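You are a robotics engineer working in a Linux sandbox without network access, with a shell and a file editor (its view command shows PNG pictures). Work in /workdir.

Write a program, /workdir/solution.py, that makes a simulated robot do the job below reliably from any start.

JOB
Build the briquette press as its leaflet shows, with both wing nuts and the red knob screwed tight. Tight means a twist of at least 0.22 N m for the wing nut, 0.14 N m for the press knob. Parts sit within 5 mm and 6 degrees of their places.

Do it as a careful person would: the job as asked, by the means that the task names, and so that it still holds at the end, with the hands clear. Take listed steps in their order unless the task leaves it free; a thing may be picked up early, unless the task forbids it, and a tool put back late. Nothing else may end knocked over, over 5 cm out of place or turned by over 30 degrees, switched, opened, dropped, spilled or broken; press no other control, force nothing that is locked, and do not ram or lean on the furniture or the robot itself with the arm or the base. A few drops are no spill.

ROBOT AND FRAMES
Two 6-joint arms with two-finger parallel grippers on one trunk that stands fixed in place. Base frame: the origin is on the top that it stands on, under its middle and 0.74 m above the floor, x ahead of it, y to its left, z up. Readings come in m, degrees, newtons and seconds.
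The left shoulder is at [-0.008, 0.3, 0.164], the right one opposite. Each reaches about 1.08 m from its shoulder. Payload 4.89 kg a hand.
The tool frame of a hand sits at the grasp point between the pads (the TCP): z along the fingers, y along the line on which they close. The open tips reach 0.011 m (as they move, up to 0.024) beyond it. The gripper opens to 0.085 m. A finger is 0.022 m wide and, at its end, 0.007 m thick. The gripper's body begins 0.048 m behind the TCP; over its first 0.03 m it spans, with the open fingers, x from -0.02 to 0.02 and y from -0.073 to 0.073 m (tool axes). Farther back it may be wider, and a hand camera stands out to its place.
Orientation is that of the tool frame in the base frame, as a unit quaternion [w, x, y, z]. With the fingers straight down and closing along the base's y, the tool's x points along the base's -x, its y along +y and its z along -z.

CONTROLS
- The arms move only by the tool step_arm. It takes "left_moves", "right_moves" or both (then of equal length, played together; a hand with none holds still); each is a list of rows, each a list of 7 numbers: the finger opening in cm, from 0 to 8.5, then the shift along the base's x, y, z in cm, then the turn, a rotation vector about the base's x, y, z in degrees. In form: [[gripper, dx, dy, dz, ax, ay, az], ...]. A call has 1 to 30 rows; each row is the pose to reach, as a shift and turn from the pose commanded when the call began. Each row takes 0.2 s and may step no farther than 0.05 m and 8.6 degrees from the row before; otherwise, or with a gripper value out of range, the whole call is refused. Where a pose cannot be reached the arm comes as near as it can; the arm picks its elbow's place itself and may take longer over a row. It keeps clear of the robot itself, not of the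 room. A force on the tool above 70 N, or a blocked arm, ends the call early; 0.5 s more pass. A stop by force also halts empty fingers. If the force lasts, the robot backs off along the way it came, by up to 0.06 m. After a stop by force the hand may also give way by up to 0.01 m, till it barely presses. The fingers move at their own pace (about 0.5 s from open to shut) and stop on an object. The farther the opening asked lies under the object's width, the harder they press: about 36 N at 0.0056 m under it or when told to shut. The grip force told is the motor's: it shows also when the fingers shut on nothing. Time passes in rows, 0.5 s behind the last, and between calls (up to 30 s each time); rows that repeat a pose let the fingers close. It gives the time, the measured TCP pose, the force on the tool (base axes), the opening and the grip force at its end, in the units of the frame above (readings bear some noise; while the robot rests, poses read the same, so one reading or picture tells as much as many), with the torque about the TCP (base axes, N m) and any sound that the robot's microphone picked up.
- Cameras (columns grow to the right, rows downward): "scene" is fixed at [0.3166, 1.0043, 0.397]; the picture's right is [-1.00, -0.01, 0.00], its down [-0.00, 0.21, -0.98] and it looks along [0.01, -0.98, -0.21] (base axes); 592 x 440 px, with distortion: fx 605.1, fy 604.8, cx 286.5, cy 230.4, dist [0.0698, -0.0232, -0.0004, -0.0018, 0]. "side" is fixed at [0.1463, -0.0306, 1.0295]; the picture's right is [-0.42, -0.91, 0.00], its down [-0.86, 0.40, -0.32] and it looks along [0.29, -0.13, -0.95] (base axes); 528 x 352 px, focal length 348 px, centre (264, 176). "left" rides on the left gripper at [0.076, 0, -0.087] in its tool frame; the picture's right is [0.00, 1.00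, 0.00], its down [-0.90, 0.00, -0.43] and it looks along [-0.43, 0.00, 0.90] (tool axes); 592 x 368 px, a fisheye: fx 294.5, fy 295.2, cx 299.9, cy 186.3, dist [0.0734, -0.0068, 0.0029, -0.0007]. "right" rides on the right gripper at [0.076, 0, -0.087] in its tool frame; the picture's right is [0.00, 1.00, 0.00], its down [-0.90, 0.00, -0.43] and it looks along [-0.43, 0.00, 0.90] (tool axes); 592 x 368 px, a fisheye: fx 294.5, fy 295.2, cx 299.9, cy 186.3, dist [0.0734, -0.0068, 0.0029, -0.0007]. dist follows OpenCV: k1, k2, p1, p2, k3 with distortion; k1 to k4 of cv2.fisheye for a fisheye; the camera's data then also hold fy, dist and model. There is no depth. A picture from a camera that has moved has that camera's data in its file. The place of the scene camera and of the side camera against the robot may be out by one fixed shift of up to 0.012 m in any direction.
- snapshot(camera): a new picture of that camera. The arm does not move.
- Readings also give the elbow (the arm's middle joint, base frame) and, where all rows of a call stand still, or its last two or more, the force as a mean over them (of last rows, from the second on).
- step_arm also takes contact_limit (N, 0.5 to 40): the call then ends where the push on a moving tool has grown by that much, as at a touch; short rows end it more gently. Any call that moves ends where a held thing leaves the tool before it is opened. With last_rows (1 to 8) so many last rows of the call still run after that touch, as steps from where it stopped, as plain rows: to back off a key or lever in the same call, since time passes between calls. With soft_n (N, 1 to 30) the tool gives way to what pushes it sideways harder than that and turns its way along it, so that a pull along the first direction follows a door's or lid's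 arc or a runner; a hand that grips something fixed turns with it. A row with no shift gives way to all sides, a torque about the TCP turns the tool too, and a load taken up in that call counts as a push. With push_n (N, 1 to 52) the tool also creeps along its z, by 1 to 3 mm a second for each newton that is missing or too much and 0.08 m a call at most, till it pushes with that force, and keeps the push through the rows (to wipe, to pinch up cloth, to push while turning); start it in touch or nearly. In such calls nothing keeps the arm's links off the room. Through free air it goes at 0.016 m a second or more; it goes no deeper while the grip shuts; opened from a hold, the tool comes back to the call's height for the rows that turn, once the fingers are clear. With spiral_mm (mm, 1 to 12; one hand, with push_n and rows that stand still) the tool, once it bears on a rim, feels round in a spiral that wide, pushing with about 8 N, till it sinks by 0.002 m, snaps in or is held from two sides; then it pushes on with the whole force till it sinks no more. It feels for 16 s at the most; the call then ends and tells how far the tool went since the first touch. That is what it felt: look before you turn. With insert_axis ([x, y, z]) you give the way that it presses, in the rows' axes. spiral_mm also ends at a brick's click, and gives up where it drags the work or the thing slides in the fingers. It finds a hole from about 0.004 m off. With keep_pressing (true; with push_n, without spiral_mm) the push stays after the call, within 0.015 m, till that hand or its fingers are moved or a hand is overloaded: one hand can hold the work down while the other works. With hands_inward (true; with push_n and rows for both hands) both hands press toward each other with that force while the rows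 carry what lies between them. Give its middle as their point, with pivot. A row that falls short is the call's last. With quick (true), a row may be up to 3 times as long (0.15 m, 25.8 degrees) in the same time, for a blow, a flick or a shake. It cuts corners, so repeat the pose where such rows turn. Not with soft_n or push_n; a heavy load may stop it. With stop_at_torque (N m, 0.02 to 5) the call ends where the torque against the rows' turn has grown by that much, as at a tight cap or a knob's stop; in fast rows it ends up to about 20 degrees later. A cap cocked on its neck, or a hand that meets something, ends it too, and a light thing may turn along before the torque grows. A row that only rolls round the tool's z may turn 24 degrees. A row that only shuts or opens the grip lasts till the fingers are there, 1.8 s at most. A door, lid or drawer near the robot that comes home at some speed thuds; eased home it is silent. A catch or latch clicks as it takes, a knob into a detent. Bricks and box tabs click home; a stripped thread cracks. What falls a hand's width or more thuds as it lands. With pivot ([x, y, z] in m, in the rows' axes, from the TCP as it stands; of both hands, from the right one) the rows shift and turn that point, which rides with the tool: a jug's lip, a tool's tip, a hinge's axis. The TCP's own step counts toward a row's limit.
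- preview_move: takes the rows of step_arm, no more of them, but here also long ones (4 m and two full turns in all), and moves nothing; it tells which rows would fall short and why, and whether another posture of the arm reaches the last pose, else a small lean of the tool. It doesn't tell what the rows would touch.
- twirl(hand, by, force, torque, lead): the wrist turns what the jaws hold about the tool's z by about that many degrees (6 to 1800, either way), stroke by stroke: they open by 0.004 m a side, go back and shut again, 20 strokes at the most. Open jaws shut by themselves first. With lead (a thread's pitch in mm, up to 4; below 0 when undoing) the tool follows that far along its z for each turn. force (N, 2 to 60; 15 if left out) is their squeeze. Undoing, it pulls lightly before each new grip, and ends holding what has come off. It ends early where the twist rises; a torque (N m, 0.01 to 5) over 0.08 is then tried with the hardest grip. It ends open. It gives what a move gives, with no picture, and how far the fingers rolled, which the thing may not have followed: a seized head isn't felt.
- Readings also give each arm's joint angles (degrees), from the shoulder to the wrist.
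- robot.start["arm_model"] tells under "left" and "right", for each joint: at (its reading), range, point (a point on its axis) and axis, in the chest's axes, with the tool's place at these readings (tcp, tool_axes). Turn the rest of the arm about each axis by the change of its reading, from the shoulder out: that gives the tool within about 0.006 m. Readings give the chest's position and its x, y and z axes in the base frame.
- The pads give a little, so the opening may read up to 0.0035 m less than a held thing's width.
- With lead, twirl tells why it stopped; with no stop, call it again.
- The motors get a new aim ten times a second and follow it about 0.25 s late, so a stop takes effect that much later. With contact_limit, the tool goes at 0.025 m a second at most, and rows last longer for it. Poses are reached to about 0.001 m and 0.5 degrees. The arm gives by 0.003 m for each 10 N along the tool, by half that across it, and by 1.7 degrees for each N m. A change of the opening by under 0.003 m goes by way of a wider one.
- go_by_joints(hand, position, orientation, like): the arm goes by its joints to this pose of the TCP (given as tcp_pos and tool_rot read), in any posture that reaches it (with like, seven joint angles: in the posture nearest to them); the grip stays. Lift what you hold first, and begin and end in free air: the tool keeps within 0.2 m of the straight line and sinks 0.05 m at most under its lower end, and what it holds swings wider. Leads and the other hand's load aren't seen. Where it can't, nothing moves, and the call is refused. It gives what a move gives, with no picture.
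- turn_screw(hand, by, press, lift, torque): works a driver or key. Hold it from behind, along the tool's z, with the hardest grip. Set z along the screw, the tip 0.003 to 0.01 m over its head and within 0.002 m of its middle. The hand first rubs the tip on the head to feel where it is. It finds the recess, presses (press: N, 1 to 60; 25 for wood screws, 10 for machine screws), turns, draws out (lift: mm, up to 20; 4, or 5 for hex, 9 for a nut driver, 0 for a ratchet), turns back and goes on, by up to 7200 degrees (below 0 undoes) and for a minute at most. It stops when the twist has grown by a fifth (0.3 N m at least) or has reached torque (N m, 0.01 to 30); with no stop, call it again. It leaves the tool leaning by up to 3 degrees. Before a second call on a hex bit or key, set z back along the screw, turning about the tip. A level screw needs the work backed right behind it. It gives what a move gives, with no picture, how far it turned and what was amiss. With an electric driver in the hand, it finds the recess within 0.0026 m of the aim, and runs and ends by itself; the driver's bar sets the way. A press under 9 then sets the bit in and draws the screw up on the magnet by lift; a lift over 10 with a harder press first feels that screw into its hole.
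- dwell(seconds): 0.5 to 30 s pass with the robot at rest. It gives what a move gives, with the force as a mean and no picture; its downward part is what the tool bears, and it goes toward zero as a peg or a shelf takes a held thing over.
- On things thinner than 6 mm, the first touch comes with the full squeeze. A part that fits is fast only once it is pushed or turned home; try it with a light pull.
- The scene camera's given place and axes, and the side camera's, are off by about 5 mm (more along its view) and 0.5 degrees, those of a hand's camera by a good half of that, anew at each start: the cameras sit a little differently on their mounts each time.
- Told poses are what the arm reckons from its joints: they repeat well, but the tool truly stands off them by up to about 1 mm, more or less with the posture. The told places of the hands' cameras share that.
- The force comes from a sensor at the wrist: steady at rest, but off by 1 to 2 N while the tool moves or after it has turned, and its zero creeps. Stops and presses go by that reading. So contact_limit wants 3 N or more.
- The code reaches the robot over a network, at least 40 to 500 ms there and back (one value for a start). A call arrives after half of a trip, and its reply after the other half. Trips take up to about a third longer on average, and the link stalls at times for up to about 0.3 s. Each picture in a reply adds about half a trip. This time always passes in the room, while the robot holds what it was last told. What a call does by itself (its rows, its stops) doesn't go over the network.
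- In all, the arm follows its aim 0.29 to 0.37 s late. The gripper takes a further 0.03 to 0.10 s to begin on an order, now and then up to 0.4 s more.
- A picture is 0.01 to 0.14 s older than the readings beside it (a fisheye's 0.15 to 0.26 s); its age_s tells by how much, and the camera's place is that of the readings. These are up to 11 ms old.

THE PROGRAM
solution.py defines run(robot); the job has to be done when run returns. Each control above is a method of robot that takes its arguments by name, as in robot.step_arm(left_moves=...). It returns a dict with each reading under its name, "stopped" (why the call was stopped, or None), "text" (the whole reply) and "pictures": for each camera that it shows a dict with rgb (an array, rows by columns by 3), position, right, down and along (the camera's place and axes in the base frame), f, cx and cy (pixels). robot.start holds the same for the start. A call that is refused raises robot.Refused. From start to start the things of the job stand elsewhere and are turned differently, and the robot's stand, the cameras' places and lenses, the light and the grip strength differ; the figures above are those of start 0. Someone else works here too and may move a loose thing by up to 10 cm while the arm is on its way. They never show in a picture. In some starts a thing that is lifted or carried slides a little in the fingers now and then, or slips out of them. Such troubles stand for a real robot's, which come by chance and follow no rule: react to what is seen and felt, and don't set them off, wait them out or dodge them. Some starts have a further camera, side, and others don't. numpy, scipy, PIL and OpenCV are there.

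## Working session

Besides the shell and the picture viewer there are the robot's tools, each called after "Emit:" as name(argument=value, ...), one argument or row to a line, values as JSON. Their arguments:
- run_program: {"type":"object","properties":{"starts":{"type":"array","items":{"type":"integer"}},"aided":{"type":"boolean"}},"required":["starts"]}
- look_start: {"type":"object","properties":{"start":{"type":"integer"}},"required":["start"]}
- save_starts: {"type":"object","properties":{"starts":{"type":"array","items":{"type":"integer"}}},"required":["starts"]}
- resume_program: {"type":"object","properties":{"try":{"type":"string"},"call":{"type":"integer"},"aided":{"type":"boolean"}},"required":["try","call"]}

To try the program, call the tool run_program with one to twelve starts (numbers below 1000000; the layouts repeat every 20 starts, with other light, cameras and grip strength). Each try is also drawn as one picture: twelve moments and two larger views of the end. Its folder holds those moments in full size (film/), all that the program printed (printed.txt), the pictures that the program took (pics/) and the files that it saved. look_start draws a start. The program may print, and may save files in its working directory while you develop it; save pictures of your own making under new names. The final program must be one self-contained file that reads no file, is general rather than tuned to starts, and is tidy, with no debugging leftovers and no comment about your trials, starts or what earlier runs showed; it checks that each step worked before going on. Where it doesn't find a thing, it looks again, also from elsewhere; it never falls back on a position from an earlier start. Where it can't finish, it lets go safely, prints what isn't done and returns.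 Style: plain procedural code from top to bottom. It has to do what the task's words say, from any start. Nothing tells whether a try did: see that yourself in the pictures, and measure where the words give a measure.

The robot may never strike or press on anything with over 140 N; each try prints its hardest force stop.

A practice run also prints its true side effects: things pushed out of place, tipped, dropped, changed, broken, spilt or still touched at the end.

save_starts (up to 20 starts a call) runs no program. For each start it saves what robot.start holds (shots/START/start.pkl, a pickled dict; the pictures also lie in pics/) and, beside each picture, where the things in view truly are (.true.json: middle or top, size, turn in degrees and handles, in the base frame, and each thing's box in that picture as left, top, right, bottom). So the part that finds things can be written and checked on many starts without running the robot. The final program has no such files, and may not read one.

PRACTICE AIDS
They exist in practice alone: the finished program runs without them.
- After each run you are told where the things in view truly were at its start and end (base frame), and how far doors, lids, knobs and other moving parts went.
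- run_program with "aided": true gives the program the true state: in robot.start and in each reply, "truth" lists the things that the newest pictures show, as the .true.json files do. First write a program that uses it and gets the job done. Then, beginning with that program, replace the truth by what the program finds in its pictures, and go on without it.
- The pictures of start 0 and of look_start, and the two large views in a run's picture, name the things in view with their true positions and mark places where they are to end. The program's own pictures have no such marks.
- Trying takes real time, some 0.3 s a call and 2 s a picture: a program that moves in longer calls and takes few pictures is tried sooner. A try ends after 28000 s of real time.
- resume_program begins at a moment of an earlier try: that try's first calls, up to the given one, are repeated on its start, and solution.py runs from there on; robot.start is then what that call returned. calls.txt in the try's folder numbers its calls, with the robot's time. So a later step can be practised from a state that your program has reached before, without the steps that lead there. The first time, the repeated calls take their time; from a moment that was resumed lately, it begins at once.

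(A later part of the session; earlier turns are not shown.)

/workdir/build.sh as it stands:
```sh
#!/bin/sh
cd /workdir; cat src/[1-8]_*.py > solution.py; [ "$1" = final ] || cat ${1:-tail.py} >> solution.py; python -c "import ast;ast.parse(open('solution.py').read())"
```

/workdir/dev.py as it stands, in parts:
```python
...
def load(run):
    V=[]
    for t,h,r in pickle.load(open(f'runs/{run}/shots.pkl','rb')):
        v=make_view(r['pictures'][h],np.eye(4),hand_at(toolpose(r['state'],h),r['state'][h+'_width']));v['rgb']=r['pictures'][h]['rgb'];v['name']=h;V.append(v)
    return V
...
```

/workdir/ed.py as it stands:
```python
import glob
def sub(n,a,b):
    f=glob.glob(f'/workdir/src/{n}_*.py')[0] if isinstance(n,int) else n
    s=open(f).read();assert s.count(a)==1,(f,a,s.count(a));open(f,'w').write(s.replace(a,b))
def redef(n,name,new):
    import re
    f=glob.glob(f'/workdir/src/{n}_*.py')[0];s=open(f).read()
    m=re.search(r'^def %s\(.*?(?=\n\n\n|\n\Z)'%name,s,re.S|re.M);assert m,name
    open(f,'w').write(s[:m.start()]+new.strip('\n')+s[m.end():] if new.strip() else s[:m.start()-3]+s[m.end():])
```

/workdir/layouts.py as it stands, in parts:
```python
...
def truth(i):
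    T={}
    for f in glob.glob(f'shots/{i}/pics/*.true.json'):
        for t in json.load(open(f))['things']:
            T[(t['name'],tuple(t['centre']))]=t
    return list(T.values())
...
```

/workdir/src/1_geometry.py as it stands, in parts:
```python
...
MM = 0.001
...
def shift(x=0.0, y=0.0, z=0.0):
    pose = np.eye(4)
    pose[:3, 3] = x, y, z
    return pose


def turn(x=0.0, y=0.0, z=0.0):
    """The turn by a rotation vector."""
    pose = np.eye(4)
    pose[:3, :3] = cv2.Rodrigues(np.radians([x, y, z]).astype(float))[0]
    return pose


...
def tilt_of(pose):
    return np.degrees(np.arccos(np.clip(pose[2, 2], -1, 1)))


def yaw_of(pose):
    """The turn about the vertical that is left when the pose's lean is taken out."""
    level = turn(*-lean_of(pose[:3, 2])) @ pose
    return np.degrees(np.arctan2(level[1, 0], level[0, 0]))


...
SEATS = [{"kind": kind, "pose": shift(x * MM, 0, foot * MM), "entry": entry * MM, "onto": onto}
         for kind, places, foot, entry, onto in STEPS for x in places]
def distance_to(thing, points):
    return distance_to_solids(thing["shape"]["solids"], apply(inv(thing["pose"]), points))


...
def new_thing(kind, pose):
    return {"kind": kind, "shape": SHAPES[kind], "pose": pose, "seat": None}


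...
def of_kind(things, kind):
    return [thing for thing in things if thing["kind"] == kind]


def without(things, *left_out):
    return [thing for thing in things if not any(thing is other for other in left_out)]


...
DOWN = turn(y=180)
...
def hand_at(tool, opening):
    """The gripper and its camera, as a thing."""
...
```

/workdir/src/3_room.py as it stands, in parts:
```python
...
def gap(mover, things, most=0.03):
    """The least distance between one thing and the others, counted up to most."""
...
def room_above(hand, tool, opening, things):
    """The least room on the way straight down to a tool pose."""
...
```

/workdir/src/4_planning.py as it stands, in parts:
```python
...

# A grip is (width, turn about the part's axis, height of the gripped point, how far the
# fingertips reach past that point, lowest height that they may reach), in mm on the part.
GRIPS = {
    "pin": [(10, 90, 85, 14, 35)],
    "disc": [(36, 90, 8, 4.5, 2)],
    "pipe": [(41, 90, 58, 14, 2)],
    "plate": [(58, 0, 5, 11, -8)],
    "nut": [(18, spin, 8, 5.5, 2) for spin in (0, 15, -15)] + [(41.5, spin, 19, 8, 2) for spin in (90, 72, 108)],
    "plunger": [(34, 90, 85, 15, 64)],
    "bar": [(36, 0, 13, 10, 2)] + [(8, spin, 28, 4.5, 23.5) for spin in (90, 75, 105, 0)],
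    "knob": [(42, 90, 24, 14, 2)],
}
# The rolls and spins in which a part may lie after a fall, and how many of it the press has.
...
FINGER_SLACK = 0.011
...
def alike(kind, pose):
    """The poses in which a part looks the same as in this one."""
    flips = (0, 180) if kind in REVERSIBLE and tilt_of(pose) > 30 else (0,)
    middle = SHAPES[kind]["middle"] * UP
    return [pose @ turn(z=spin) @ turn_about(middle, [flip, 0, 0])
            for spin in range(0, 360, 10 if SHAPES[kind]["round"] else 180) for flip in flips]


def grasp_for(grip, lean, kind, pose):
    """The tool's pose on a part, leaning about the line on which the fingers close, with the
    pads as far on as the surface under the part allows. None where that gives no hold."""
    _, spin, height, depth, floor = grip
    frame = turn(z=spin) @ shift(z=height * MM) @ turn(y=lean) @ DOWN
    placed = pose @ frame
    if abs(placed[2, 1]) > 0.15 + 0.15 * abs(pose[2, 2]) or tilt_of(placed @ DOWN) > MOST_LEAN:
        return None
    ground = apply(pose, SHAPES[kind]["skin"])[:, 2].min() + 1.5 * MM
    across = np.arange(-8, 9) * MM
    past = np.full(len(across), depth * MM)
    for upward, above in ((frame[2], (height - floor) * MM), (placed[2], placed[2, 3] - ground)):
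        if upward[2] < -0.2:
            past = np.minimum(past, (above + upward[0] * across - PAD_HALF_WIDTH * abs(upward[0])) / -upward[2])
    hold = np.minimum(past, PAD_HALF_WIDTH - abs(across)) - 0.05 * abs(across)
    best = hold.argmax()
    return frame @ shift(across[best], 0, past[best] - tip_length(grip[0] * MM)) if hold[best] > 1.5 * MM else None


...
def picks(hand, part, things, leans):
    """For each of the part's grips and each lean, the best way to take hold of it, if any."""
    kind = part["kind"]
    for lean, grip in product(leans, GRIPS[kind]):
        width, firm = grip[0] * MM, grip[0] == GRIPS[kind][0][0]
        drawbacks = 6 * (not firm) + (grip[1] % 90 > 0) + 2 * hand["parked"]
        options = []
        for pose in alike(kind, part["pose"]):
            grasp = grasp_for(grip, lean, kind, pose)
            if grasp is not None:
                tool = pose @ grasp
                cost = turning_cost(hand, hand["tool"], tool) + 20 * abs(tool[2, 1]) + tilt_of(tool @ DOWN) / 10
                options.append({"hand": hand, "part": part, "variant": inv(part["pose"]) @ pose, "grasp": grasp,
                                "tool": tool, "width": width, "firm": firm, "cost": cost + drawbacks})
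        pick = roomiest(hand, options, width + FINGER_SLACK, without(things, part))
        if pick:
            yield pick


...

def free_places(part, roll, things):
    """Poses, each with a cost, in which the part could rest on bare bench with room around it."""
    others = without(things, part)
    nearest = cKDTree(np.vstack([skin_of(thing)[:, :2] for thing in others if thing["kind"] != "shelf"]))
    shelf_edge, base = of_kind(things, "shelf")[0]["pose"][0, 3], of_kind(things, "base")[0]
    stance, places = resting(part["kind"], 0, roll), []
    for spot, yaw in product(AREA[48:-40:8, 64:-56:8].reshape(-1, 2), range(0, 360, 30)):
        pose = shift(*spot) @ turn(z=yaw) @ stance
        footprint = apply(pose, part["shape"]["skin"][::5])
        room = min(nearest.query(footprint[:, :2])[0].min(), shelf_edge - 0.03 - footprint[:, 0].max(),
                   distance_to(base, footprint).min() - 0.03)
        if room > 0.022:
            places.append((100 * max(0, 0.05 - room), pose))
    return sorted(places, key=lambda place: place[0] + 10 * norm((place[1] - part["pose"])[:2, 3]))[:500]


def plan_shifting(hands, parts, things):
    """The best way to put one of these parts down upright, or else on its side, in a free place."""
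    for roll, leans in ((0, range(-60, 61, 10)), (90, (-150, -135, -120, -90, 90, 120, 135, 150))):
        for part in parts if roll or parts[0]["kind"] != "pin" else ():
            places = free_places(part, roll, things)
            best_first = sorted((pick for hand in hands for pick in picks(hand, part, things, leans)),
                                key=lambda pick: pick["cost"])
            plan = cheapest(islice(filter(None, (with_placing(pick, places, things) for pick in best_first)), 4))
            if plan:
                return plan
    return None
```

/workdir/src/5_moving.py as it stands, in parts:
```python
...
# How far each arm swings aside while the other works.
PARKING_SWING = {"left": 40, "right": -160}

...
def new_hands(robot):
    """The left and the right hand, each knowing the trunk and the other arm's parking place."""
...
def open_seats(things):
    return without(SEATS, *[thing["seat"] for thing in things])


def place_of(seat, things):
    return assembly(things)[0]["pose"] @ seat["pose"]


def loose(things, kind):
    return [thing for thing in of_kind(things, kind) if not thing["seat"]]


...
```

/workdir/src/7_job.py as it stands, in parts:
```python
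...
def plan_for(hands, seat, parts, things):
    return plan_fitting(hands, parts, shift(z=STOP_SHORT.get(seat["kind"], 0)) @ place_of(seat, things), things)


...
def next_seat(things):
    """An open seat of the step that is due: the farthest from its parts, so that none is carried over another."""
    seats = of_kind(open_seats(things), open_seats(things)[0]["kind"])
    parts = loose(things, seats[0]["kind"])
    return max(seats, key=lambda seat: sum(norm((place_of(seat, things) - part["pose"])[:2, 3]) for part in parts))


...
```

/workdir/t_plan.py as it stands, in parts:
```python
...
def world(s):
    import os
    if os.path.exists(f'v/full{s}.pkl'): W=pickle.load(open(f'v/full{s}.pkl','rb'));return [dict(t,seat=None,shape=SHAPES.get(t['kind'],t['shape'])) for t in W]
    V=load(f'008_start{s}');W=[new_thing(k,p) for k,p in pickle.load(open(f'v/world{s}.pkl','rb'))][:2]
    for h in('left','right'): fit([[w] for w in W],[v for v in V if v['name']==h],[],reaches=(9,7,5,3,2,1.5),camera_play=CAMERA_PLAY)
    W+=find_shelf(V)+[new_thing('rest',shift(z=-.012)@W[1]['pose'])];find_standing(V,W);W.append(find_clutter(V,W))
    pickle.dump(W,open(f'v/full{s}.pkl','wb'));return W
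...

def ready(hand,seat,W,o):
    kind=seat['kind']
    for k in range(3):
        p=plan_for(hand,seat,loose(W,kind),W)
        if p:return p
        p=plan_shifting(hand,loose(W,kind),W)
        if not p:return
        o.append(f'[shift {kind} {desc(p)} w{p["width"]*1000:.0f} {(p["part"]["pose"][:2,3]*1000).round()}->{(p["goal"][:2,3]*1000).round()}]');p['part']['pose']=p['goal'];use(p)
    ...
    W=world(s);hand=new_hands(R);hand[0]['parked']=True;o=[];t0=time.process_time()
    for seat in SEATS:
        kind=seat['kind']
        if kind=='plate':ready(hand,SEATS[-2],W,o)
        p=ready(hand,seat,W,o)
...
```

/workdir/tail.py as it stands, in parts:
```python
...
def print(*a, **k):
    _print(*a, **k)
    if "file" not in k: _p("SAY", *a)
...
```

```bash
cd /workdir && cat > t_bar2.py <<'E'
from t_plan import *
for s in map(int,sys.argv[1:]):
    W=world(s);H=new_hands(R);H[0]['parked']=True
    for seat in SEATS[:9]:
        part=loose(W,seat['kind'])[0];part['pose']=place_of(seat,W);part['seat']=seat
    bar=of_kind(W,'bar')[0]
    print(s,[(t['kind'],(t['pose'][:2,3]*1000).round().tolist(),round(yaw_of(t['pose']))) for t in W if not t['seat'] and t['kind']!='clutter'])
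    O=without(W,bar)
    for h in H:
      for grip in GRIPS['bar']:
        o=[]
        for lean in (-60,-40,-20,0,20,40,60):
          best=(-9,'')
          for pose in alike('bar',bar['pose']):
            g=grasp_for(grip,lean,'bar',pose)
            if g is None: continue
            r=room_above(h,pose@g,grip[0]*MM+FINGER_SLACK,O)
            if r>best[0]:
                w=min(O,key=lambda t:gap(hand_at(pose@g,grip[0]*MM+FINGER_SLACK),[t]))
                best=(r,w['kind'][:4])
          o.append('%d:%.0f %s'%(lean,best[0]*1000,best[1]))
        print(h['side'],grip[:2],o)
E
python t_bar2.py 11 16
```

```text
11 [('base', [357.0, -143.0], 90), ('plate', [256.0, -170.0], 89), ('shelf', [546.0, 0.0], 0), ('rest', [256.0, -170.0], 89), ('knob', [442.0, -367.0], 0), ('plunger', [481.0, -296.0], 0), ('plunger', [508.0, -399.0], 0), ('plunger', [378.0, -439.0], 0), ('bar', [494.0, -141.0], 107), ('nut', [170.0, -309.0], 146), ('nut', [258.0, -336.0], 149), ('rack', [509.0, 113.0], 67)]
left (36, 0) ['-60:-39 shel', '-40:2 shel', '-20:-2 shel', '0:-5 shel', '20:-2 shel', '40:2 shel', '60:-39 shel']
left (8, 90) ['-60:-34 pipe', '-40:-18 pipe', '-20:-5 pipe', '0:24 shel', '20:22 shel', '40:13 pipe', '60:-34 pipe']
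left (8, 75) ['-60:-44 pipe', '-40:-23 pin', '-20:-8 pipe', '0:28 shel', '20:26 shel', '40:7 pipe', '60:-44 pipe']
left (8, 105) ['-60:-24 pipe', '-40:-20 pipe', '-20:1 pipe', '0:15 shel', '20:21 shel', '40:20 pipe', '60:-24 pipe']
left (8, 0) ['-60:-17 shel', '-40:13 shel', '-20:11 shel', '0:7 shel', '20:11 shel', '40:13 shel', '60:-17 shel']
right (36, 0) ['-60:-28 shel', '-40:2 shel', '-20:-2 shel', '0:-5 shel', '20:-2 shel', '40:2 shel', '60:6 shel']
right (8, 90) ['-60:-28 pipe', '-40:-18 pipe', '-20:-5 pipe', '0:24 shel', '20:8 shel', '40:-72 shel', '60:-130 shel']
right (8, 75) ['-60:-35 pipe', '-40:-23 pin', '-20:-8 pipe', '0:28 shel', '20:26 shel', '40:7 pipe', '60:-35 pipe']
right (8, 105) ['-60:-25 pipe', '-40:-20 pipe', '-20:1 pipe', '0:15 shel', '20:21 shel', '40:20 pipe', '60:-25 pipe']
right (8, 0) ['-60:-6 shel', '-40:13 shel', '-20:11 shel', '0:7 shel', '20:11 shel', '40:13 shel', '60:12 shel']
16 [('base', [393.0, -113.0], 95), ('plate', [250.0, -148.0], 101), ('shelf', [546.0, 0.0], 0), ('rest', [250.0, -148.0], 101), ('knob', [468.0, -391.0], 0), ('plunger', [477.0, -314.0], 0), ('plunger', [374.0, -450.0], 0), ('plunger', [382.0, -319.0], 0), ('bar', [530.0, -173.0], 92), ('nut', [214.0, -322.0], 92), ('nut', [120.0, -297.0], 108), ('rack', [528.0, 117.0], 87)]
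left (36, 0) ['-60:-37 shel', '-40:-27 shel', '-20:-29 shel', '0:-28 shel', '20:-29 shel', '40:-27 shel', '60:-37 shel']
left (8, 90) ['-60:-61 pipe', '-40:-23 pin', '-20:-8 pipe', '0:-4 shel', '20:-3 shel', '40:-1 pipe', '60:-61 pipe']
left (8, 75) ['-60:-62 pipe', '-40:-17 pipe', '-20:-8 pipe', '0:-6 shel', '20:-6 shel', '40:-4 shel', '60:-62 pipe']
left (8, 105) ['-60:-34 pipe', '-40:-19 base', '-20:-7 pipe', '0:-6 shel', '20:-6 shel', '40:-4 shel', '60:-34 pipe']
left (8, 0) ['-60:-26 shel', '-40:-26 shel', '-20:-20 shel', '0:-18 shel', '20:-20 shel', '40:-26 shel', '60:-26 shel']
right (36, 0) ['-60:-28 shel', '-40:-27 shel', '-20:-29 shel', '0:-28 shel', '20:-29 shel', '40:-27 shel', '60:-13 shel']
right (8, 90) ['-60:-36 pipe', '-40:-23 pin', '-20:-8 pipe', '0:-4 shel', '20:-3 shel', '40:-1 pipe', '60:-36 pipe']
right (8, 75) ['-60:-28 pipe', '-40:-17 pipe', '-20:-8 pipe', '0:-6 shel', '20:-6 shel', '40:-4 shel', '60:-28 pipe']
right (8, 105) ['-60:-28 pipe', '-40:-19 base', '-20:-7 pipe', '0:-6 shel', '20:-24 shel', '40:-104 shel', '60:-120 shel']
right (8, 0) ['-60:-26 shel', '-40:-26 shel', '-20:-20 shel', '0:-18 shel', '20:-20 shel', '40:-26 shel', '60:-26 shel']
```

```bash
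cd /workdir && ls shots/16 shots/16/pics; ls runs | tail -30; python - <<'E'
import cv2,numpy as np,glob
L=[]
for s in (11,16):
    for f in sorted(glob.glob(f'/workdir/shots/{s}/pics/*left.png')): L.append(cv2.resize(cv2.imread(f)[::-1,::-1],None,fx=1.5,fy=1.5))
cv2.imwrite('/workdir/v/a.png',np.vstack(L))
E
```

```text
shots/16:
pics
start.pkl

shots/16/pics:
000_left.json
000_left.png
000_left.true.json
000_right.json
000_right.png
000_right.true.json
000_scene.json
000_scene.png
000_scene.true.json
000_side.json
000_side.png
000_side.true.json
002_start3
003_start0
004_start0
005_start0
006_start0
007_start0
008_start1
008_start11
008_start12
008_start14
008_start16
008_start17
008_start19
008_start2
008_start3
008_start4
008_start6
008_start9
009_start0
010_start0
011_start0
012_start0
012_start14
012_start16
012_start6
013_start0
013_start14
013_start16
013_start6
```

View /workdir/v/a.png

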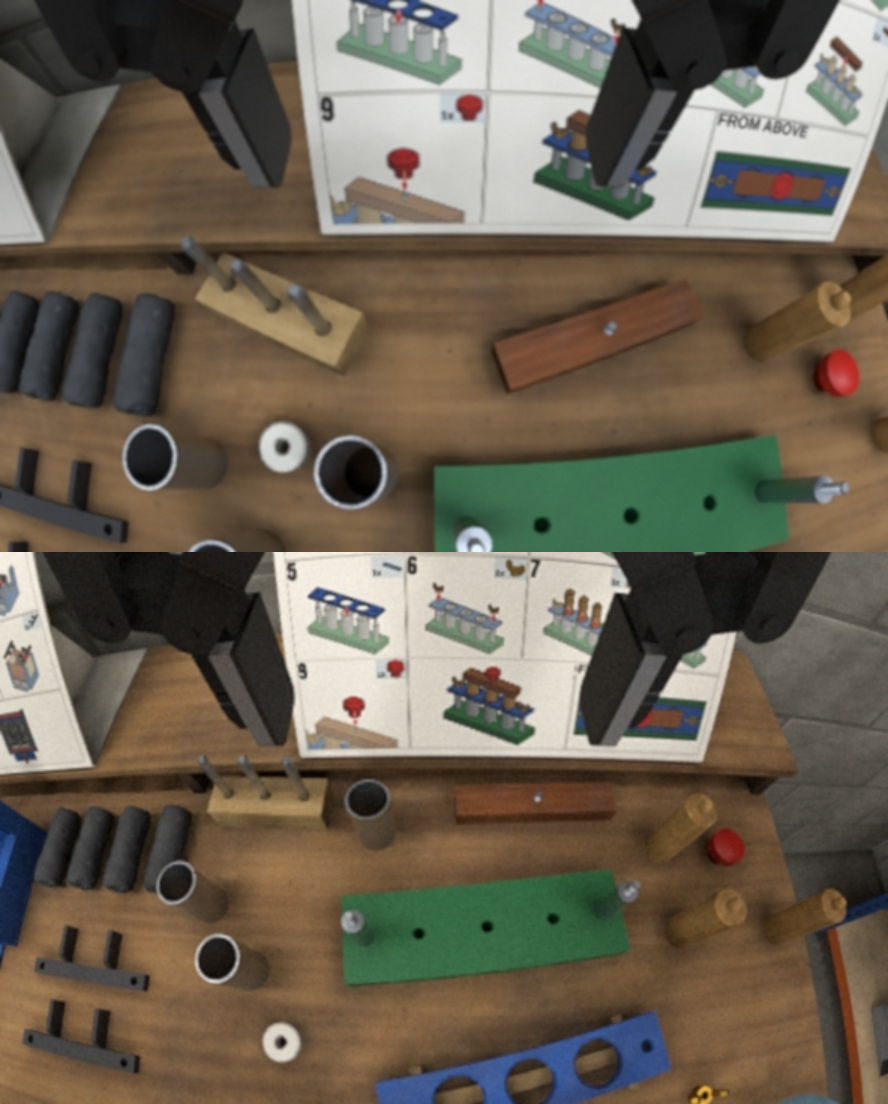

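```bash
cd /workdir && cat layouts.py | head -30; python - <<'E'
from layouts import truth
import numpy as np
for s in range(20):
    T=truth(s)
    o=[]
    for t in (T if isinstance(T,list) else T.values()):
        t=t if isinstance(t,dict) else t[0]
        if t['name'] in('press bar','press base','wing nut'): o.append((t['name'][-4:],[round(x*1000) for x in t['centre'][:2]],t.get('yaw',t.get('turn'))))
    print(s,sorted(o))
E
```

```text
import json,glob,numpy as np,cv2
def truth(i):
    T={}
    for f in glob.glob(f'shots/{i}/pics/*.true.json'):
        for t in json.load(open(f))['things']:
            T[(t['name'],tuple(t['centre']))]=t
    return list(T.values())
if __name__=='__main__':
    by={}
    tiles=[]
    for i in range(20):
        im=np.full((300,400,3),255,np.uint8)
        T=truth(i)
        for t in T:
            by.setdefault(t['name'],[]).append(t['centre']+[t['yaw']]+t['size']+t['foot_top_z'])
            c=np.array(t['centre'][:2]);a=np.radians(t['yaw']);u=np.array([np.cos(a),np.sin(a)]);v=np.array([-u[1],u[0]])
            P=[c+sx*u*t['size'][0]/2+sy*v*t['size'][1]/2 for sx,sy in[(1,1),(1,-1),(-1,-1),(-1,1)]]
            Q=np.array([[(0.28-p[1])*480,(0.65-p[0])*480] for p in P]).astype(np.int32)
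            col={'press base':(0,160,0),'guide plate':(200,0,0),'press bar':(30,60,140),'press knob':(0,0,255),'wing nut':(0,200,220),'hollow plunger':(60,140,200),'press pipe':(60,60,60),'ejector disc':(200,180,180),'core pin':(200,0,200)}.get(t['name'],(0,0,0))
            cv2.fillPoly(im,[Q],col)
        cv2.putText(im,f'{i} n={len(T)}',(5,20),0,.6,(0,0,0),1);cv2.rectangle(im,(0,0),(399,299),(0,0,0))
        tiles.append(im)
    cv2.imwrite('v/layouts.png',np.vstack([np.hstack(tiles[j:j+5]) for j in range(0,20,5)]))
    np.set_printoptions(suppress=True,linewidth=200)
    for k,v in by.items():
        v=np.array(v);print(k,len(v));print('  ',v.min(0));print('  ',v.max(0))
0 [(' bar', [524, -69], -100.0), (' nut', [372, -325], -32.0), ('base', [405, -131], -90.0)]
1 [(' bar', [520, -131], -95.0), (' nut', [155, -315], -48.0), ('base', [386, -132], -97.0)]
2 [(' bar', [513, -177], -79.0), (' nut', [260, -335], -61.0), ('base', [373, -110], -88.0)]
3 [(' bar', [515, -170], -109.0), (' nut', [221, -340], -77.0), ('base', [379, -154], -96.0)]
4 [(' bar', [505, -67], -92.0), (' nut', [282, -346], -45.0), ('base', [385, -164], -101.0)]
5 [(' bar', [501, -229], -75.0), (' nut', [220, -345], -47.0), ('base', [380, -155], -84.0)]
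6 [(' bar', [523, -159], -87.0), (' nut', [180, -282], -71.0), ('base', [403, -129], -92.0)]
7 [(' bar', [515, -89], -80.0), (' nut', [154, -280], -63.0), ('base', [372, -109], -90.0)]
8 [(' bar', [517, -199], -94.0), (' nut', [147, -302], -29.0), ('base', [396, -152], -88.0)]
9 [(' bar', [497, -146], -98.0), (' nut', [204, -323], -46.0), ('base', [376, -120], -97.0)]
10 [(' bar', [503, -229], -92.0), (' nut', [169, -333], -77.0), ('base', [386, -161], -97.0)]
11 [(' bar', [495, -140], -73.0), (' nut', [171, -309], -37.0), ('base', [358, -143], -89.0)]
12 [(' bar', [513, -224], -76.0), (' nut', [143, -306], -99.0), ('base', [395, -110], -89.0)]
13 [(' bar', [506, -125], -79.0), (' nut', [193, -309], -92.0), ('base', [393, -137], -87.0)]
14 [(' bar', [514, -130], -83.0), (' nut', [275, -355], -88.0), ('base', [399, -112], -91.0)]
15 [(' bar', [511, -200], -99.0), (' nut', [289, -338], -77.0), ('base', [364, -170], -92.0)]
16 [(' bar', [530, -173], -88.0), (' nut', [215, -321], -88.0), ('base', [393, -112], -85.0)]
17 [(' bar', [505, -138], -91.0), (' nut', [180, -314], -44.0), ('base', [398, -129], -84.0)]
18 [(' bar', [500, -155], -104.0), (' nut', [249, -321], -97.0), ('base', [377, -155], -95.0)]
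19 [(' bar', [497, -106], -81.0), (' nut', [346, -420], -83.0), ('base', [381, -132], -92.0)]
```

```bash
cd /workdir && python - <<'E'
from ed import *
sub(4,'''# A grip is (width, turn about the part's axis, height of the gripped point, how far the
# fingertips reach past that point, lowest height that they may reach), in mm on the part.
GRIPS = {
    "pin": [(10, 90, 85, 14, 35)],
    "disc": [(36, 90, 8, 4.5, 2)],
    "pipe": [(41, 90, 58, 14, 2)],
    "plate": [(58, 0, 5, 11, -8)],
    "nut": [(18, spin, 8, 5.5, 2) for spin in (0, 15, -15)] + [(41.5, spin, 19, 8, 2) for spin in (90, 72, 108)],
    "plunger": [(34, 90, 85, 15, 64)],
    "bar": [(36, 0, 13, 10, 2)] + [(8, spin, 28, 4.5, 23.5) for spin in (90, 75, 105, 0)],
    "knob": [(42, 90, 24, 14, 2)],
}''','''# A grip is (width, turn about the part's axis, distance from that axis and height of the gripped
# point, how far the fingertips reach past it, lowest height that they may reach), in mm on the
# part. Grips of another width than the first are only firm enough to shift the part on the bench.
GRIPS = {
    "pin": [(10, 90, 0, 85, 14, 35)],
    "disc": [(36, 90, 0, 8, 4.5, 2)],
    "pipe": [(41, 90, 0, 58, 14, 2)],
    "plate": [(58, 0, 0, 5, 11, -8)],
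    "nut": [(18, spin, 0, 8, 5.5, 2) for spin in (0, 15, -15)] + [(41.5, spin, 0, 19, 8, 2) for spin in (90, 72, 108)],
    "plunger": [(34, 90, 0, 85, 15, 64)],
    "bar": [(36, 0, 0, 13, 10, 2)]
    + [(8, spin, aside, 28, 4.5, 23.5) for spin, aside in product((90, 75, 105, 0), (0, 4, -4))],
    "knob": [(42, 90, 0, 24, 14, 2)],
}''')
sub(4,'''    _, spin, height, depth, floor = grip
    frame = turn(z=spin) @ shift(z=height * MM) @ turn(y=lean) @ DOWN''','''    _, spin, aside, height, depth, floor = grip
    frame = turn(z=spin) @ shift(aside * MM, 0, height * MM) @ turn(y=lean) @ DOWN''')
sub(4,"- 0.05 * abs(across)","- 0.2 * abs(across)")
sub(4,"(grip[1] % 90 > 0) + 2","(grip[1] % 90 > 0) + abs(grip[2]) / 2 + 2")
sub(4,"def free_places(part, roll, things):","def free_places(hands, part, roll, things):")
sub(4,'''                   distance_to(base, footprint).min() - 0.03)
        if room > 0.022:''','''                   distance_to(base, footprint).min() - 0.03)
        if room > 0.022 and min(norm(spot - hand["root"][:2]) for hand in hands) > 0.28:''')
sub(4,"places = free_places(part, roll, things)","places = free_places(hands, part, roll, things)")
sub('t_plan.py','''def ready(hand,seat,W,o):
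    kind=seat['kind']
    for k in range(3):
        p=plan_for(hand,seat,loose(W,kind),W)
        if p:return p''','''def ready(hand,seat,W,o,early=False):
    kind=seat['kind']
    for k in range(3):
        p=plan_for(hand,seat,loose(W,kind),W+[new_thing(x["kind"], place_of(x, W)) for x in open_seats(W) if early and x["entry"] < seat["entry"]])
        if p and (not early or tilt_of(p['tool']@DOWN)<5):return p''')
sub('t_plan.py',"ready(hand,SEATS[-2],W,o)","ready(hand,SEATS[-2],W,o,True)")
sub('t_plan.py',"    for seat in SEATS:\n","    while open_seats(W):\n        seat=next_seat(W)\n")
E
./build.sh; (timeout 550 python t_plan.py 1 6 11 > v/p1.txt 2>&1 &  timeout 550 python t_plan.py 12 14 16 > v/p2.txt 2>&1; wait); cat v/p1.txt v/p2.txt
```

```text
1 22 cpu 32 dis Rc8.0|dis Rc7.7|dis Rc8.1|[shift bar R10/10 c11.5 w8 [ 521. -132.]->[360. 140.]]|[shift nut R40/40 c9.7 w18 [ 156. -315.]->[ 192. -172.]]|[shift nut R10/10 c6.4 w18 [ 337. -440.]->[ 168. -148.]]|bar Rc6.6
6 22 cpu 28 dis Rc8.2|dis Rc7.5|dis Rc8.2|[shift bar R0/0 c14.2 w8 [ 523. -159.]->[360. 116.]]|nut Lc7.9|nut Lc4.6|plu Lc5.0|plu Lc4.2|plu Rc6.8|bar Rc6.8
11 22 cpu 34 dis Rc7.8|dis Rc7.6|dis Rc7.5|[shift bar R0/0 c9.6 w8 [ 494. -141.]->[312.  92.]]|nut Lc8.2|nut Lc9.1|plu Lc4.8|plu Rc6.9|bar Rc6.6
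12 22 cpu 23 dis Rc7.9|dis Rc7.4|dis Rc7.7|[shift bar R0/0 c11.3 w8 [ 513. -225.]->[360. 140.]]|nut Lc8.6|nut Lc4.6|plu Lc5.2|plu Rc7.0|bar Rc6.7
14 22 cpu 28 dis Rc8.1|dis Rc7.9|dis Rc7.6|[shift bar R0/0 c10.3 w8 [ 514. -130.]->[336. 140.]]|nut Lc8.3|[shift nut L20/20 c6.3 w18 [ 186. -354.]->[ 144. -148.]]|nut Lc5.1|plu Lc4.4|plu Lc4.3|plu Rc6.8|bar Rc6.8
16 22 cpu 29 dis Rc8.2|dis Rc7.7|dis Rc7.9|[shift bar R10/10 c16.4 w8 [ 530. -173.]->[360. 140.]]|nut Lc8.2|nut Lc8.0|plu Lc5.0|plu Lc4.3|plu Rc7.3|bar Rc6.5
```

Emit:
run_program(
  starts=[1,6,14,16],
  aided=true,
)

```text
start 1: the program ran to its end; ended at 761 s after 340 calls; force stops 0; side effects: none; picture: runs/014_start1/film.png
truly, at the start (base frame, m): press base middle [0.386, -0.132, 0.054], turned -97.0 degrees; core pin middle [0.536, 0.097, 0.055], turned -110.0 degrees; ejector disc middle [0.273, 0.066, 0.008], turned -100.0 degrees; press pipe middle [0.332, 0.149, 0.038], turned -79.0 degrees; hollow plunger middle [0.501, -0.257, 0.056], turned -87.0 degrees; core pin middle [0.521, 0.055, 0.055], turned -110.0 degrees; ejector disc middle [0.215, 0.114, 0.008], turned -97.0 degrees; press pipe middle [0.43, 0.081, 0.038], turned -79.0 degrees; hollow plunger middle [0.33, -0.323, 0.056], turned -84.0 degrees; core pin middle [0.506, 0.014, 0.055], turned -110.0 degrees; ejector disc middle [0.34, 0.047, 0.008], turned -101.0 degrees; press pipe middle [0.425, 0.159, 0.038], turned -55.0 degrees; hollow plunger middle [0.408, -0.398, 0.056], turned -81.0 degrees; guide plate middle [0.257, -0.138, 0.017], turned -83.0 degrees; press bar middle [0.52, -0.131, 0.016], turned -95.0 degrees; wing nut middle [0.155, -0.315, 0.013], turned -48.0 degrees
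truly, at the end (base frame, m): press base middle [0.386, -0.132, 0.054], turned -97.0 degrees; core pin middle [0.393, -0.069, 0.054], turned -116.0 degrees; ejector disc middle [0.386, -0.132, 0.032], turned -137.0 degrees; press pipe middle [0.386, -0.132, 0.062], turned -106.0 degrees; hollow plunger middle [0.501, -0.257, 0.056], turned -87.0 degrees; core pin middle [0.386, -0.133, 0.054], turned -116.0 degrees; ejector disc middle [0.394, -0.068, 0.032], turned -133.0 degrees; press pipe middle [0.379, -0.196, 0.062], turned -86.0 degrees; hollow plunger middle [0.33, -0.323, 0.056], turned -84.0 degrees; core pin middle [0.378, -0.196, 0.054], turned -126.0 degrees; ejector disc middle [0.379, -0.195, 0.032], turned -151.0 degrees; press pipe middle [0.393, -0.069, 0.062], turned -71.0 degrees; hollow plunger middle [0.408, -0.398, 0.056], turned -81.0 degrees; guide plate middle [0.386, -0.131, 0.094], turned -97.0 degrees; press bar middle [0.359, 0.141, 0.016], turned -30.0 degrees; wing nut middle [0.155, -0.315, 0.013], turned -48.0 degrees
Trouble with a disc: it left the fingers.
Trouble with a nut: it left the fingers.
Trouble with a nut: the arm fell short.
Trouble with a nut: the arm fell short.
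Trouble with a nut: the arm fell short.
Trouble with a nut: the arm fell short.
Trouble with a nut: the arm fell short.
Trouble with a nut: the arm fell short.
Trouble with a nut: the arm fell short.
Trouble with a nut: the arm fell short.
Trouble with a nut: the arm fell short.
Trouble with a nut: the arm fell short.
Trouble with a nut: the arm fell short.
Not fitted: nut, nut, plunger, plunger, plunger, bar, knob
t 760.9 calls 340 cpu 111

start 6: the program ran to its end; ended at 741 s after 317 calls; force stops 0; side effects: none; picture: runs/014_start6/film.png
truly, at the start (base frame, m): press base middle [0.403, -0.129, 0.054], turned -92.0 degrees; core pin middle [0.527, 0.143, 0.055], turned -96.0 degrees; ejector disc middle [0.262, 0.054, 0.008], turned -79.0 degrees; press pipe middle [0.348, 0.166, 0.038], turned -74.0 degrees; hollow plunger middle [0.315, -0.318, 0.056], turned -101.0 degrees; core pin middle [0.522, 0.099, 0.055], turned -96.0 degrees; ejector disc middle [0.187, 0.143, 0.008], turned -72.0 degrees; press pipe middle [0.391, 0.083, 0.038], turned -71.0 degrees; hollow plunger middle [0.429, -0.418, 0.056], turned -73.0 degrees; core pin middle [0.517, 0.055, 0.055], turned -96.0 degrees; ejector disc middle [0.329, 0.071, 0.008], turned -93.0 degrees; press pipe middle [0.446, 0.153, 0.038], turned -84.0 degrees; hollow plunger middle [0.414, -0.324, 0.056], turned -75.0 degrees; guide plate middle [0.246, -0.12, 0.017], turned -87.0 degrees; press bar middle [0.523, -0.159, 0.016], turned -87.0 degrees; wing nut middle [0.18, -0.282, 0.013], turned -71.0 degrees
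truly, at the end (base frame, m): press base middle [0.403, -0.129, 0.054], turned -92.0 degrees; core pin middle [0.406, -0.065, 0.054], turned -102.0 degrees; ejector disc middle [0.403, -0.129, 0.032], turned -90.0 degrees; press pipe middle [0.406, -0.066, 0.062], turned -96.0 degrees; hollow plunger middle [0.315, -0.318, 0.056], turned -101.0 degrees; core pin middle [0.403, -0.13, 0.054], turned -109.0 degrees; ejector disc middle [0.406, -0.066, 0.032], turned -102.0 degrees; press pipe middle [0.402, -0.194, 0.062], turned -74.0 degrees; hollow plunger middle [0.429, -0.418, 0.056], turned -73.0 degrees; core pin middle [0.401, -0.193, 0.054], turned -112.0 degrees; ejector disc middle [0.401, -0.193, 0.032], turned -153.0 degrees; press pipe middle [0.403, -0.129, 0.062], turned -107.0 degrees; hollow plunger middle [0.414, -0.324, 0.056], turned -75.0 degrees; guide plate middle [0.404, -0.13, 0.094], turned -92.0 degrees; press bar middle [0.374, 0.085, 0.016], turned -12.0 degrees; wing nut middle [0.18, -0.282, 0.013], turned -71.0 degrees
Trouble with a bar: it left the fingers.
Trouble with a nut: the arm fell short.
Trouble with a nut: the arm fell short.
Trouble with a nut: the arm fell short.
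Trouble with a nut: the arm fell short.
Trouble with a nut: the arm fell short.
Trouble with a nut: the arm fell short.
Trouble with a nut: the arm fell short.
Trouble with a nut: the arm fell short.
Trouble with a nut: the arm fell short.
Trouble with a nut: the arm fell short.
Trouble with a nut: the arm fell short.
Trouble with a nut: the arm fell short.
Not fitted: nut, nut, plunger, plunger, plunger, bar, knob
t 740.9 calls 317 cpu 96

start 14: the program ran to its end; ended at 770 s after 321 calls; force stops 0; side effects: none; picture: runs/014_start14/film.png
truly, at the start (base frame, m): press base middle [0.399, -0.112, 0.054], turned -91.0 degrees; core pin middle [0.513, 0.095, 0.055], turned -108.0 degrees; ejector disc middle [0.185, 0.062, 0.008], turned -97.0 degrees; press pipe middle [0.337, 0.162, 0.038], turned -80.0 degrees; hollow plunger middle [0.32, -0.228, 0.056], turned -86.0 degrees; core pin middle [0.5, 0.053, 0.055], turned -108.0 degrees; ejector disc middle [0.241, 0.148, 0.008], turned -87.0 degrees; press pipe middle [0.412, 0.085, 0.038], turned -99.0 degrees; hollow plunger middle [0.487, -0.307, 0.056], turned -64.0 degrees; core pin middle [0.487, 0.012, 0.055], turned -108.0 degrees; ejector disc middle [0.3, 0.097, 0.008], turned -84.0 degrees; press pipe middle [0.459, 0.17, 0.038], turned -83.0 degrees; hollow plunger middle [0.407, -0.401, 0.056], turned -53.0 degrees; guide plate middle [0.222, -0.143, 0.017], turned -93.0 degrees; press bar middle [0.514, -0.13, 0.016], turned -83.0 degrees; wing nut middle [0.275, -0.355, 0.013], turned -88.0 degrees
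truly, at the end (base frame, m): press base middle [0.399, -0.112, 0.054], turned -91.0 degrees; core pin middle [0.4, -0.049, 0.054], turned -111.0 degrees; ejector disc middle [0.399, -0.112, 0.032], turned -136.0 degrees; press pipe middle [0.399, -0.113, 0.062], turned -111.0 degrees; hollow plunger middle [0.32, -0.228, 0.056], turned -86.0 degrees; core pin middle [0.399, -0.112, 0.054], turned -110.0 degrees; ejector disc middle [0.4, -0.048, 0.032], turned -120.0 degrees; press pipe middle [0.398, -0.177, 0.062], turned -99.0 degrees; hollow plunger middle [0.487, -0.307, 0.056], turned -64.0 degrees; core pin middle [0.398, -0.177, 0.054], turned -121.0 degrees; ejector disc middle [0.398, -0.177, 0.032], turned -96.0 degrees; press pipe middle [0.4, -0.048, 0.062], turned -93.0 degrees; hollow plunger middle [0.407, -0.401, 0.056], turned -53.0 degrees; guide plate middle [0.399, -0.113, 0.094], turned -91.0 degrees; press bar middle [0.337, 0.14, 0.016], turned 0.0 degrees; wing nut middle [0.275, -0.355, 0.013], turned -88.0 degrees
Trouble with a nut: the arm fell short.
Trouble with a nut: the arm fell short.
Trouble with a nut: the arm fell short.
Trouble with a nut: the arm fell short.
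Trouble with a nut: the arm fell short.
Trouble with a nut: the arm fell short.
Trouble with a nut: the arm fell short.
Trouble with a nut: the arm fell short.
Trouble with a nut: the arm fell short.
Trouble with a nut: the arm fell short.
Trouble with a nut: the arm fell short.
Trouble with a nut: the arm fell short.
Not fitted: nut, nut, plunger, plunger, plunger, bar, knob
t 769.4 calls 321 cpu 76

start 16: the program ran to its end; ended at 786 s after 312 calls; force stops 0; side effects: none; picture: runs/014_start16/film.png
truly, at the start (base frame, m): press base middle [0.393, -0.112, 0.054], turned -85.0 degrees; core pin middle [0.529, 0.161, 0.055], turned -93.0 degrees; ejector disc middle [0.197, 0.047, 0.008], turned -111.0 degrees; press pipe middle [0.349, 0.121, 0.038], turned -86.0 degrees; hollow plunger middle [0.477, -0.313, 0.056], turned -59.0 degrees; core pin middle [0.527, 0.117, 0.055], turned -93.0 degrees; ejector disc middle [0.135, 0.068, 0.008], turned -71.0 degrees; press pipe middle [0.499, -0.001, 0.038], turned -75.0 degrees; hollow plunger middle [0.374, -0.449, 0.056], turned -75.0 degrees; core pin middle [0.525, 0.073, 0.055], turned -93.0 degrees; ejector disc middle [0.283, 0.078, 0.008], turned -85.0 degrees; press pipe middle [0.415, 0.175, 0.038], turned -86.0 degrees; hollow plunger middle [0.382, -0.319, 0.056], turned -54.0 degrees; guide plate middle [0.25, -0.146, 0.017], turned -79.0 degrees; press bar middle [0.53, -0.173, 0.016], turned -88.0 degrees; wing nut middle [0.215, -0.321, 0.013], turned -88.0 degrees
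truly, at the end (base frame, m): press base middle [0.393, -0.112, 0.054], turned -85.0 degrees; core pin middle [0.387, -0.048, 0.054], turned -95.0 degrees; ejector disc middle [0.393, -0.111, 0.032], turned -146.0 degrees; press pipe middle [0.393, -0.111, 0.062], turned -111.0 degrees; hollow plunger middle [0.477, -0.313, 0.056], turned -59.0 degrees; core pin middle [0.393, -0.112, 0.054], turned -105.0 degrees; ejector disc middle [0.387, -0.048, 0.032], turned -107.0 degrees; press pipe middle [0.399, -0.175, 0.062], turned -90.0 degrees; hollow plunger middle [0.374, -0.449, 0.056], turned -75.0 degrees; core pin middle [0.399, -0.176, 0.054], turned -104.0 degrees; ejector disc middle [0.399, -0.175, 0.032], turned -149.0 degrees; press pipe middle [0.387, -0.048, 0.062], turned -101.0 degrees; hollow plunger middle [0.382, -0.319, 0.056], turned -54.0 degrees; guide plate middle [0.393, -0.111, 0.094], turned -84.0 degrees; press bar middle [0.36, 0.141, 0.016], turned 0.0 degrees; wing nut middle [0.215, -0.321, 0.013], turned -88.0 degrees
Trouble with a nut: the arm fell short.
Trouble with a nut: the arm fell short.
Trouble with a nut: the arm fell short.
Trouble with a nut: the arm fell short.
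Trouble with a nut: the arm fell short.
Trouble with a nut: the arm fell short.
Trouble with a nut: the arm fell short.
Trouble with a nut: the arm fell short.
Trouble with a nut: the arm fell short.
Trouble with a nut: the arm fell short.
Trouble with a nut: the arm fell short.
Trouble with a nut: the arm fell short.
Not fitted: nut, nut, plunger, plunger, plunger, bar, knob
t 785.8 calls 312 cpu 85
```

```bash
cd /workdir; for s in 1 6 14 16; do grep survey runs/014_start$s/log.txt; done; grep -n -A14 "PICK . plate" runs/014_start16/log.txt | cut -c1-260; python - <<'E'
import pickle
L,C=pickle.load(open('runs/014_start16/log.pkl','rb'))
k=[i for i,c in enumerate(C) if any('short' in a for a in c[3])][0]
for c in C[k-3:k+3]:
    print(c[0],c[1],{a:b for a,b in c[3].items() if a!='truth' and ('right' in a or 'short' in a or a=='stopped') and 'force' not in a and 'torque' not in a})
E
```

```text
[32 56] survey 22 [-1.9 -0.6  3.4  0.1  0.1  0.1] [-1.3  3.1  7.5 -0.2 -0.2 -0.5] 
[32 58] survey 22 [ 1.5 -1.5 -2.9  0.3  0.  -0.2] [ 1.3  1.2  6.5 -0.3 -0.2 -0.4] 
[32 62] survey 22 [-0.1 -1.7 -0.7  0.2 -0.2 -0. ] [ 0.5  0.9 -1.4 -0.1  0.3 -0.2] 
[32 64] survey 22 [ 0.9 -2.2 -2.3  0.1 -0.4  0.2] [ 2.2  2.5  1.3  0.3 -0.  -0.2] 
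89:[177 372] PICK r plate [ 249.3 -147.2   12. ] tilt 0 lean 0 cost 2.1 w 58
90-[179 378]   seen 1.24 [-0.4  0.5  0.   0.   0.  -0. ] truth-est [1.1 1.8 0. ] tilt 0
91-[181 384]   down -0.3  [-0.3, 0.2, 0.1]
92-[182 386] picked True w 58.0
93-[184 389]   in hand 1.21 [ 0.3  0.6  0.7 -0.   0.6  0. ] truth-est [1.2 1.8 0.3] tilt 0
94-[184 389]   base True 0.97 [0. 0. 0.]
95-[186 392]   in hand 1.17 [ 0.1  0.2 -0.3  0.  -0.   0. ] truth-est [1.  1.7 0.2] tilt 0
96-[186 392]   base True 0.00 [0. 0. 0.]
97-[188 397]   down 3.7 stop [0.0, 0.1, -2.6]
98-[191 400]   base True 0.00 [0. 0. 0.]
99-[191 400]   seated 1 1.23 [ 0.8 -0.1  0.   0.   0.   0.1] truth-est [0.5 0.8 0. ] tilt 0
100-[194 417]    ! step_arm  {'m can': 'row 1 (row 1: joint 1 at its end (1 is at the shoulder)'}
101-[194 417] SAY Trouble with a nut: the arm fell short.
102-[201 432]   base True 1.12 [ 0.7 -0.  -0. ]
103-[201 432]   stock 3 cpu 1 {} []Traceback (most recent call last):
  File "<stdin>", line 3, in <module>
IndexError: list index out of range
```

```bash
cd /workdir && python - <<'E'
import pickle
s=pickle.load(open('shots/0/start.pkl','rb'))
print(s['arm_model'])
E
```

```text
{'left': {'at': [29.51, 22.08, 0.0, 64.71, 86.84, 89.99, 29.54], 'range': [[-170.0, 170.0], [-95.0, 112.0], [0.0, 0.0], [2.0, 164.0], [-66.0, 273.0], [-170.0, 170.0], [-175.0, 175.0]], 'point': [[0.06, 0.42, 0.0], [-0.008, 0.2999, 0.0], [-0.008, 0.2999, 0.0], [0.1956, 0.3352, 0.3939], [0.5362, 0.1424, 0.4158], [0.4737, 0.0319, 0.4158], [0.5607, -0.0174, 0.3159]], 'axis': [[0.0, 0.0, -1.0], [0.4926, 0.8703, 0.0], [0.0, 0.0, 0.0], [0.4926, 0.8703, 0.0], [-0.4926, -0.8703, 0.0], [0.8703, -0.4926, 0.0008], [-0.0006, 0.0006, 1.0]], 'slides': [False, False, False, False, False, False, False], 'tcp': [0.5608, -0.0175, 0.1738], 'tool_axes':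 [[-1.0, -0.0005, -0.0006], [-0.0005, 1.0, -0.0006], [0.0006, -0.0006, -1.0]]}, 'right': {'at': [-34.73, 1.41, 0.0, 96.56, 98.08, 90.07, -34.78], 'range': [[-170.0, 170.0], [-95.0, 112.0], [0.0, 0.0], [2.0, 164.0], [-66.0, 273.0], [-170.0, 170.0], [-175.0, 175.0]], 'point': [[0.06, -0.42, 0.0], [0.1386, -0.3066, 0.0], [0.1386, -0.3066, 0.0], [0.0726, -0.4202, 0.4249], [0.3916, -0.6413, 0.3706], [0.464, -0.537, 0.3706], [0.5462, -0.5941, 0.2708]], 'axis': [[0.0, 0.0, 1.0], [0.5697, 0.8219, 0.0], [0.0, 0.0, 0.0], [0.5697, 0.8219, 0.0], [-0.5697, -0.8219, 0.0], [-0.8219, 0.5697, -0.002], [0.0009, -0.0021, -1.0]], 'slides': [False, False, False, False, False, False, False], 'tcp': [0.5464, -0.5944, 0.1287], 'tool_axes': [[-1.0, -0.0008, -0.0009], [-0.0008, 1.0, -0.0021], [0.0009, -0.0021, -1.0]]}}
```

```bash
cd /workdir && python - <<'E'
from ed import *
sub(5,'"right": -160','"right": -150')
E
./build.sh
```

```text
(no output)
```

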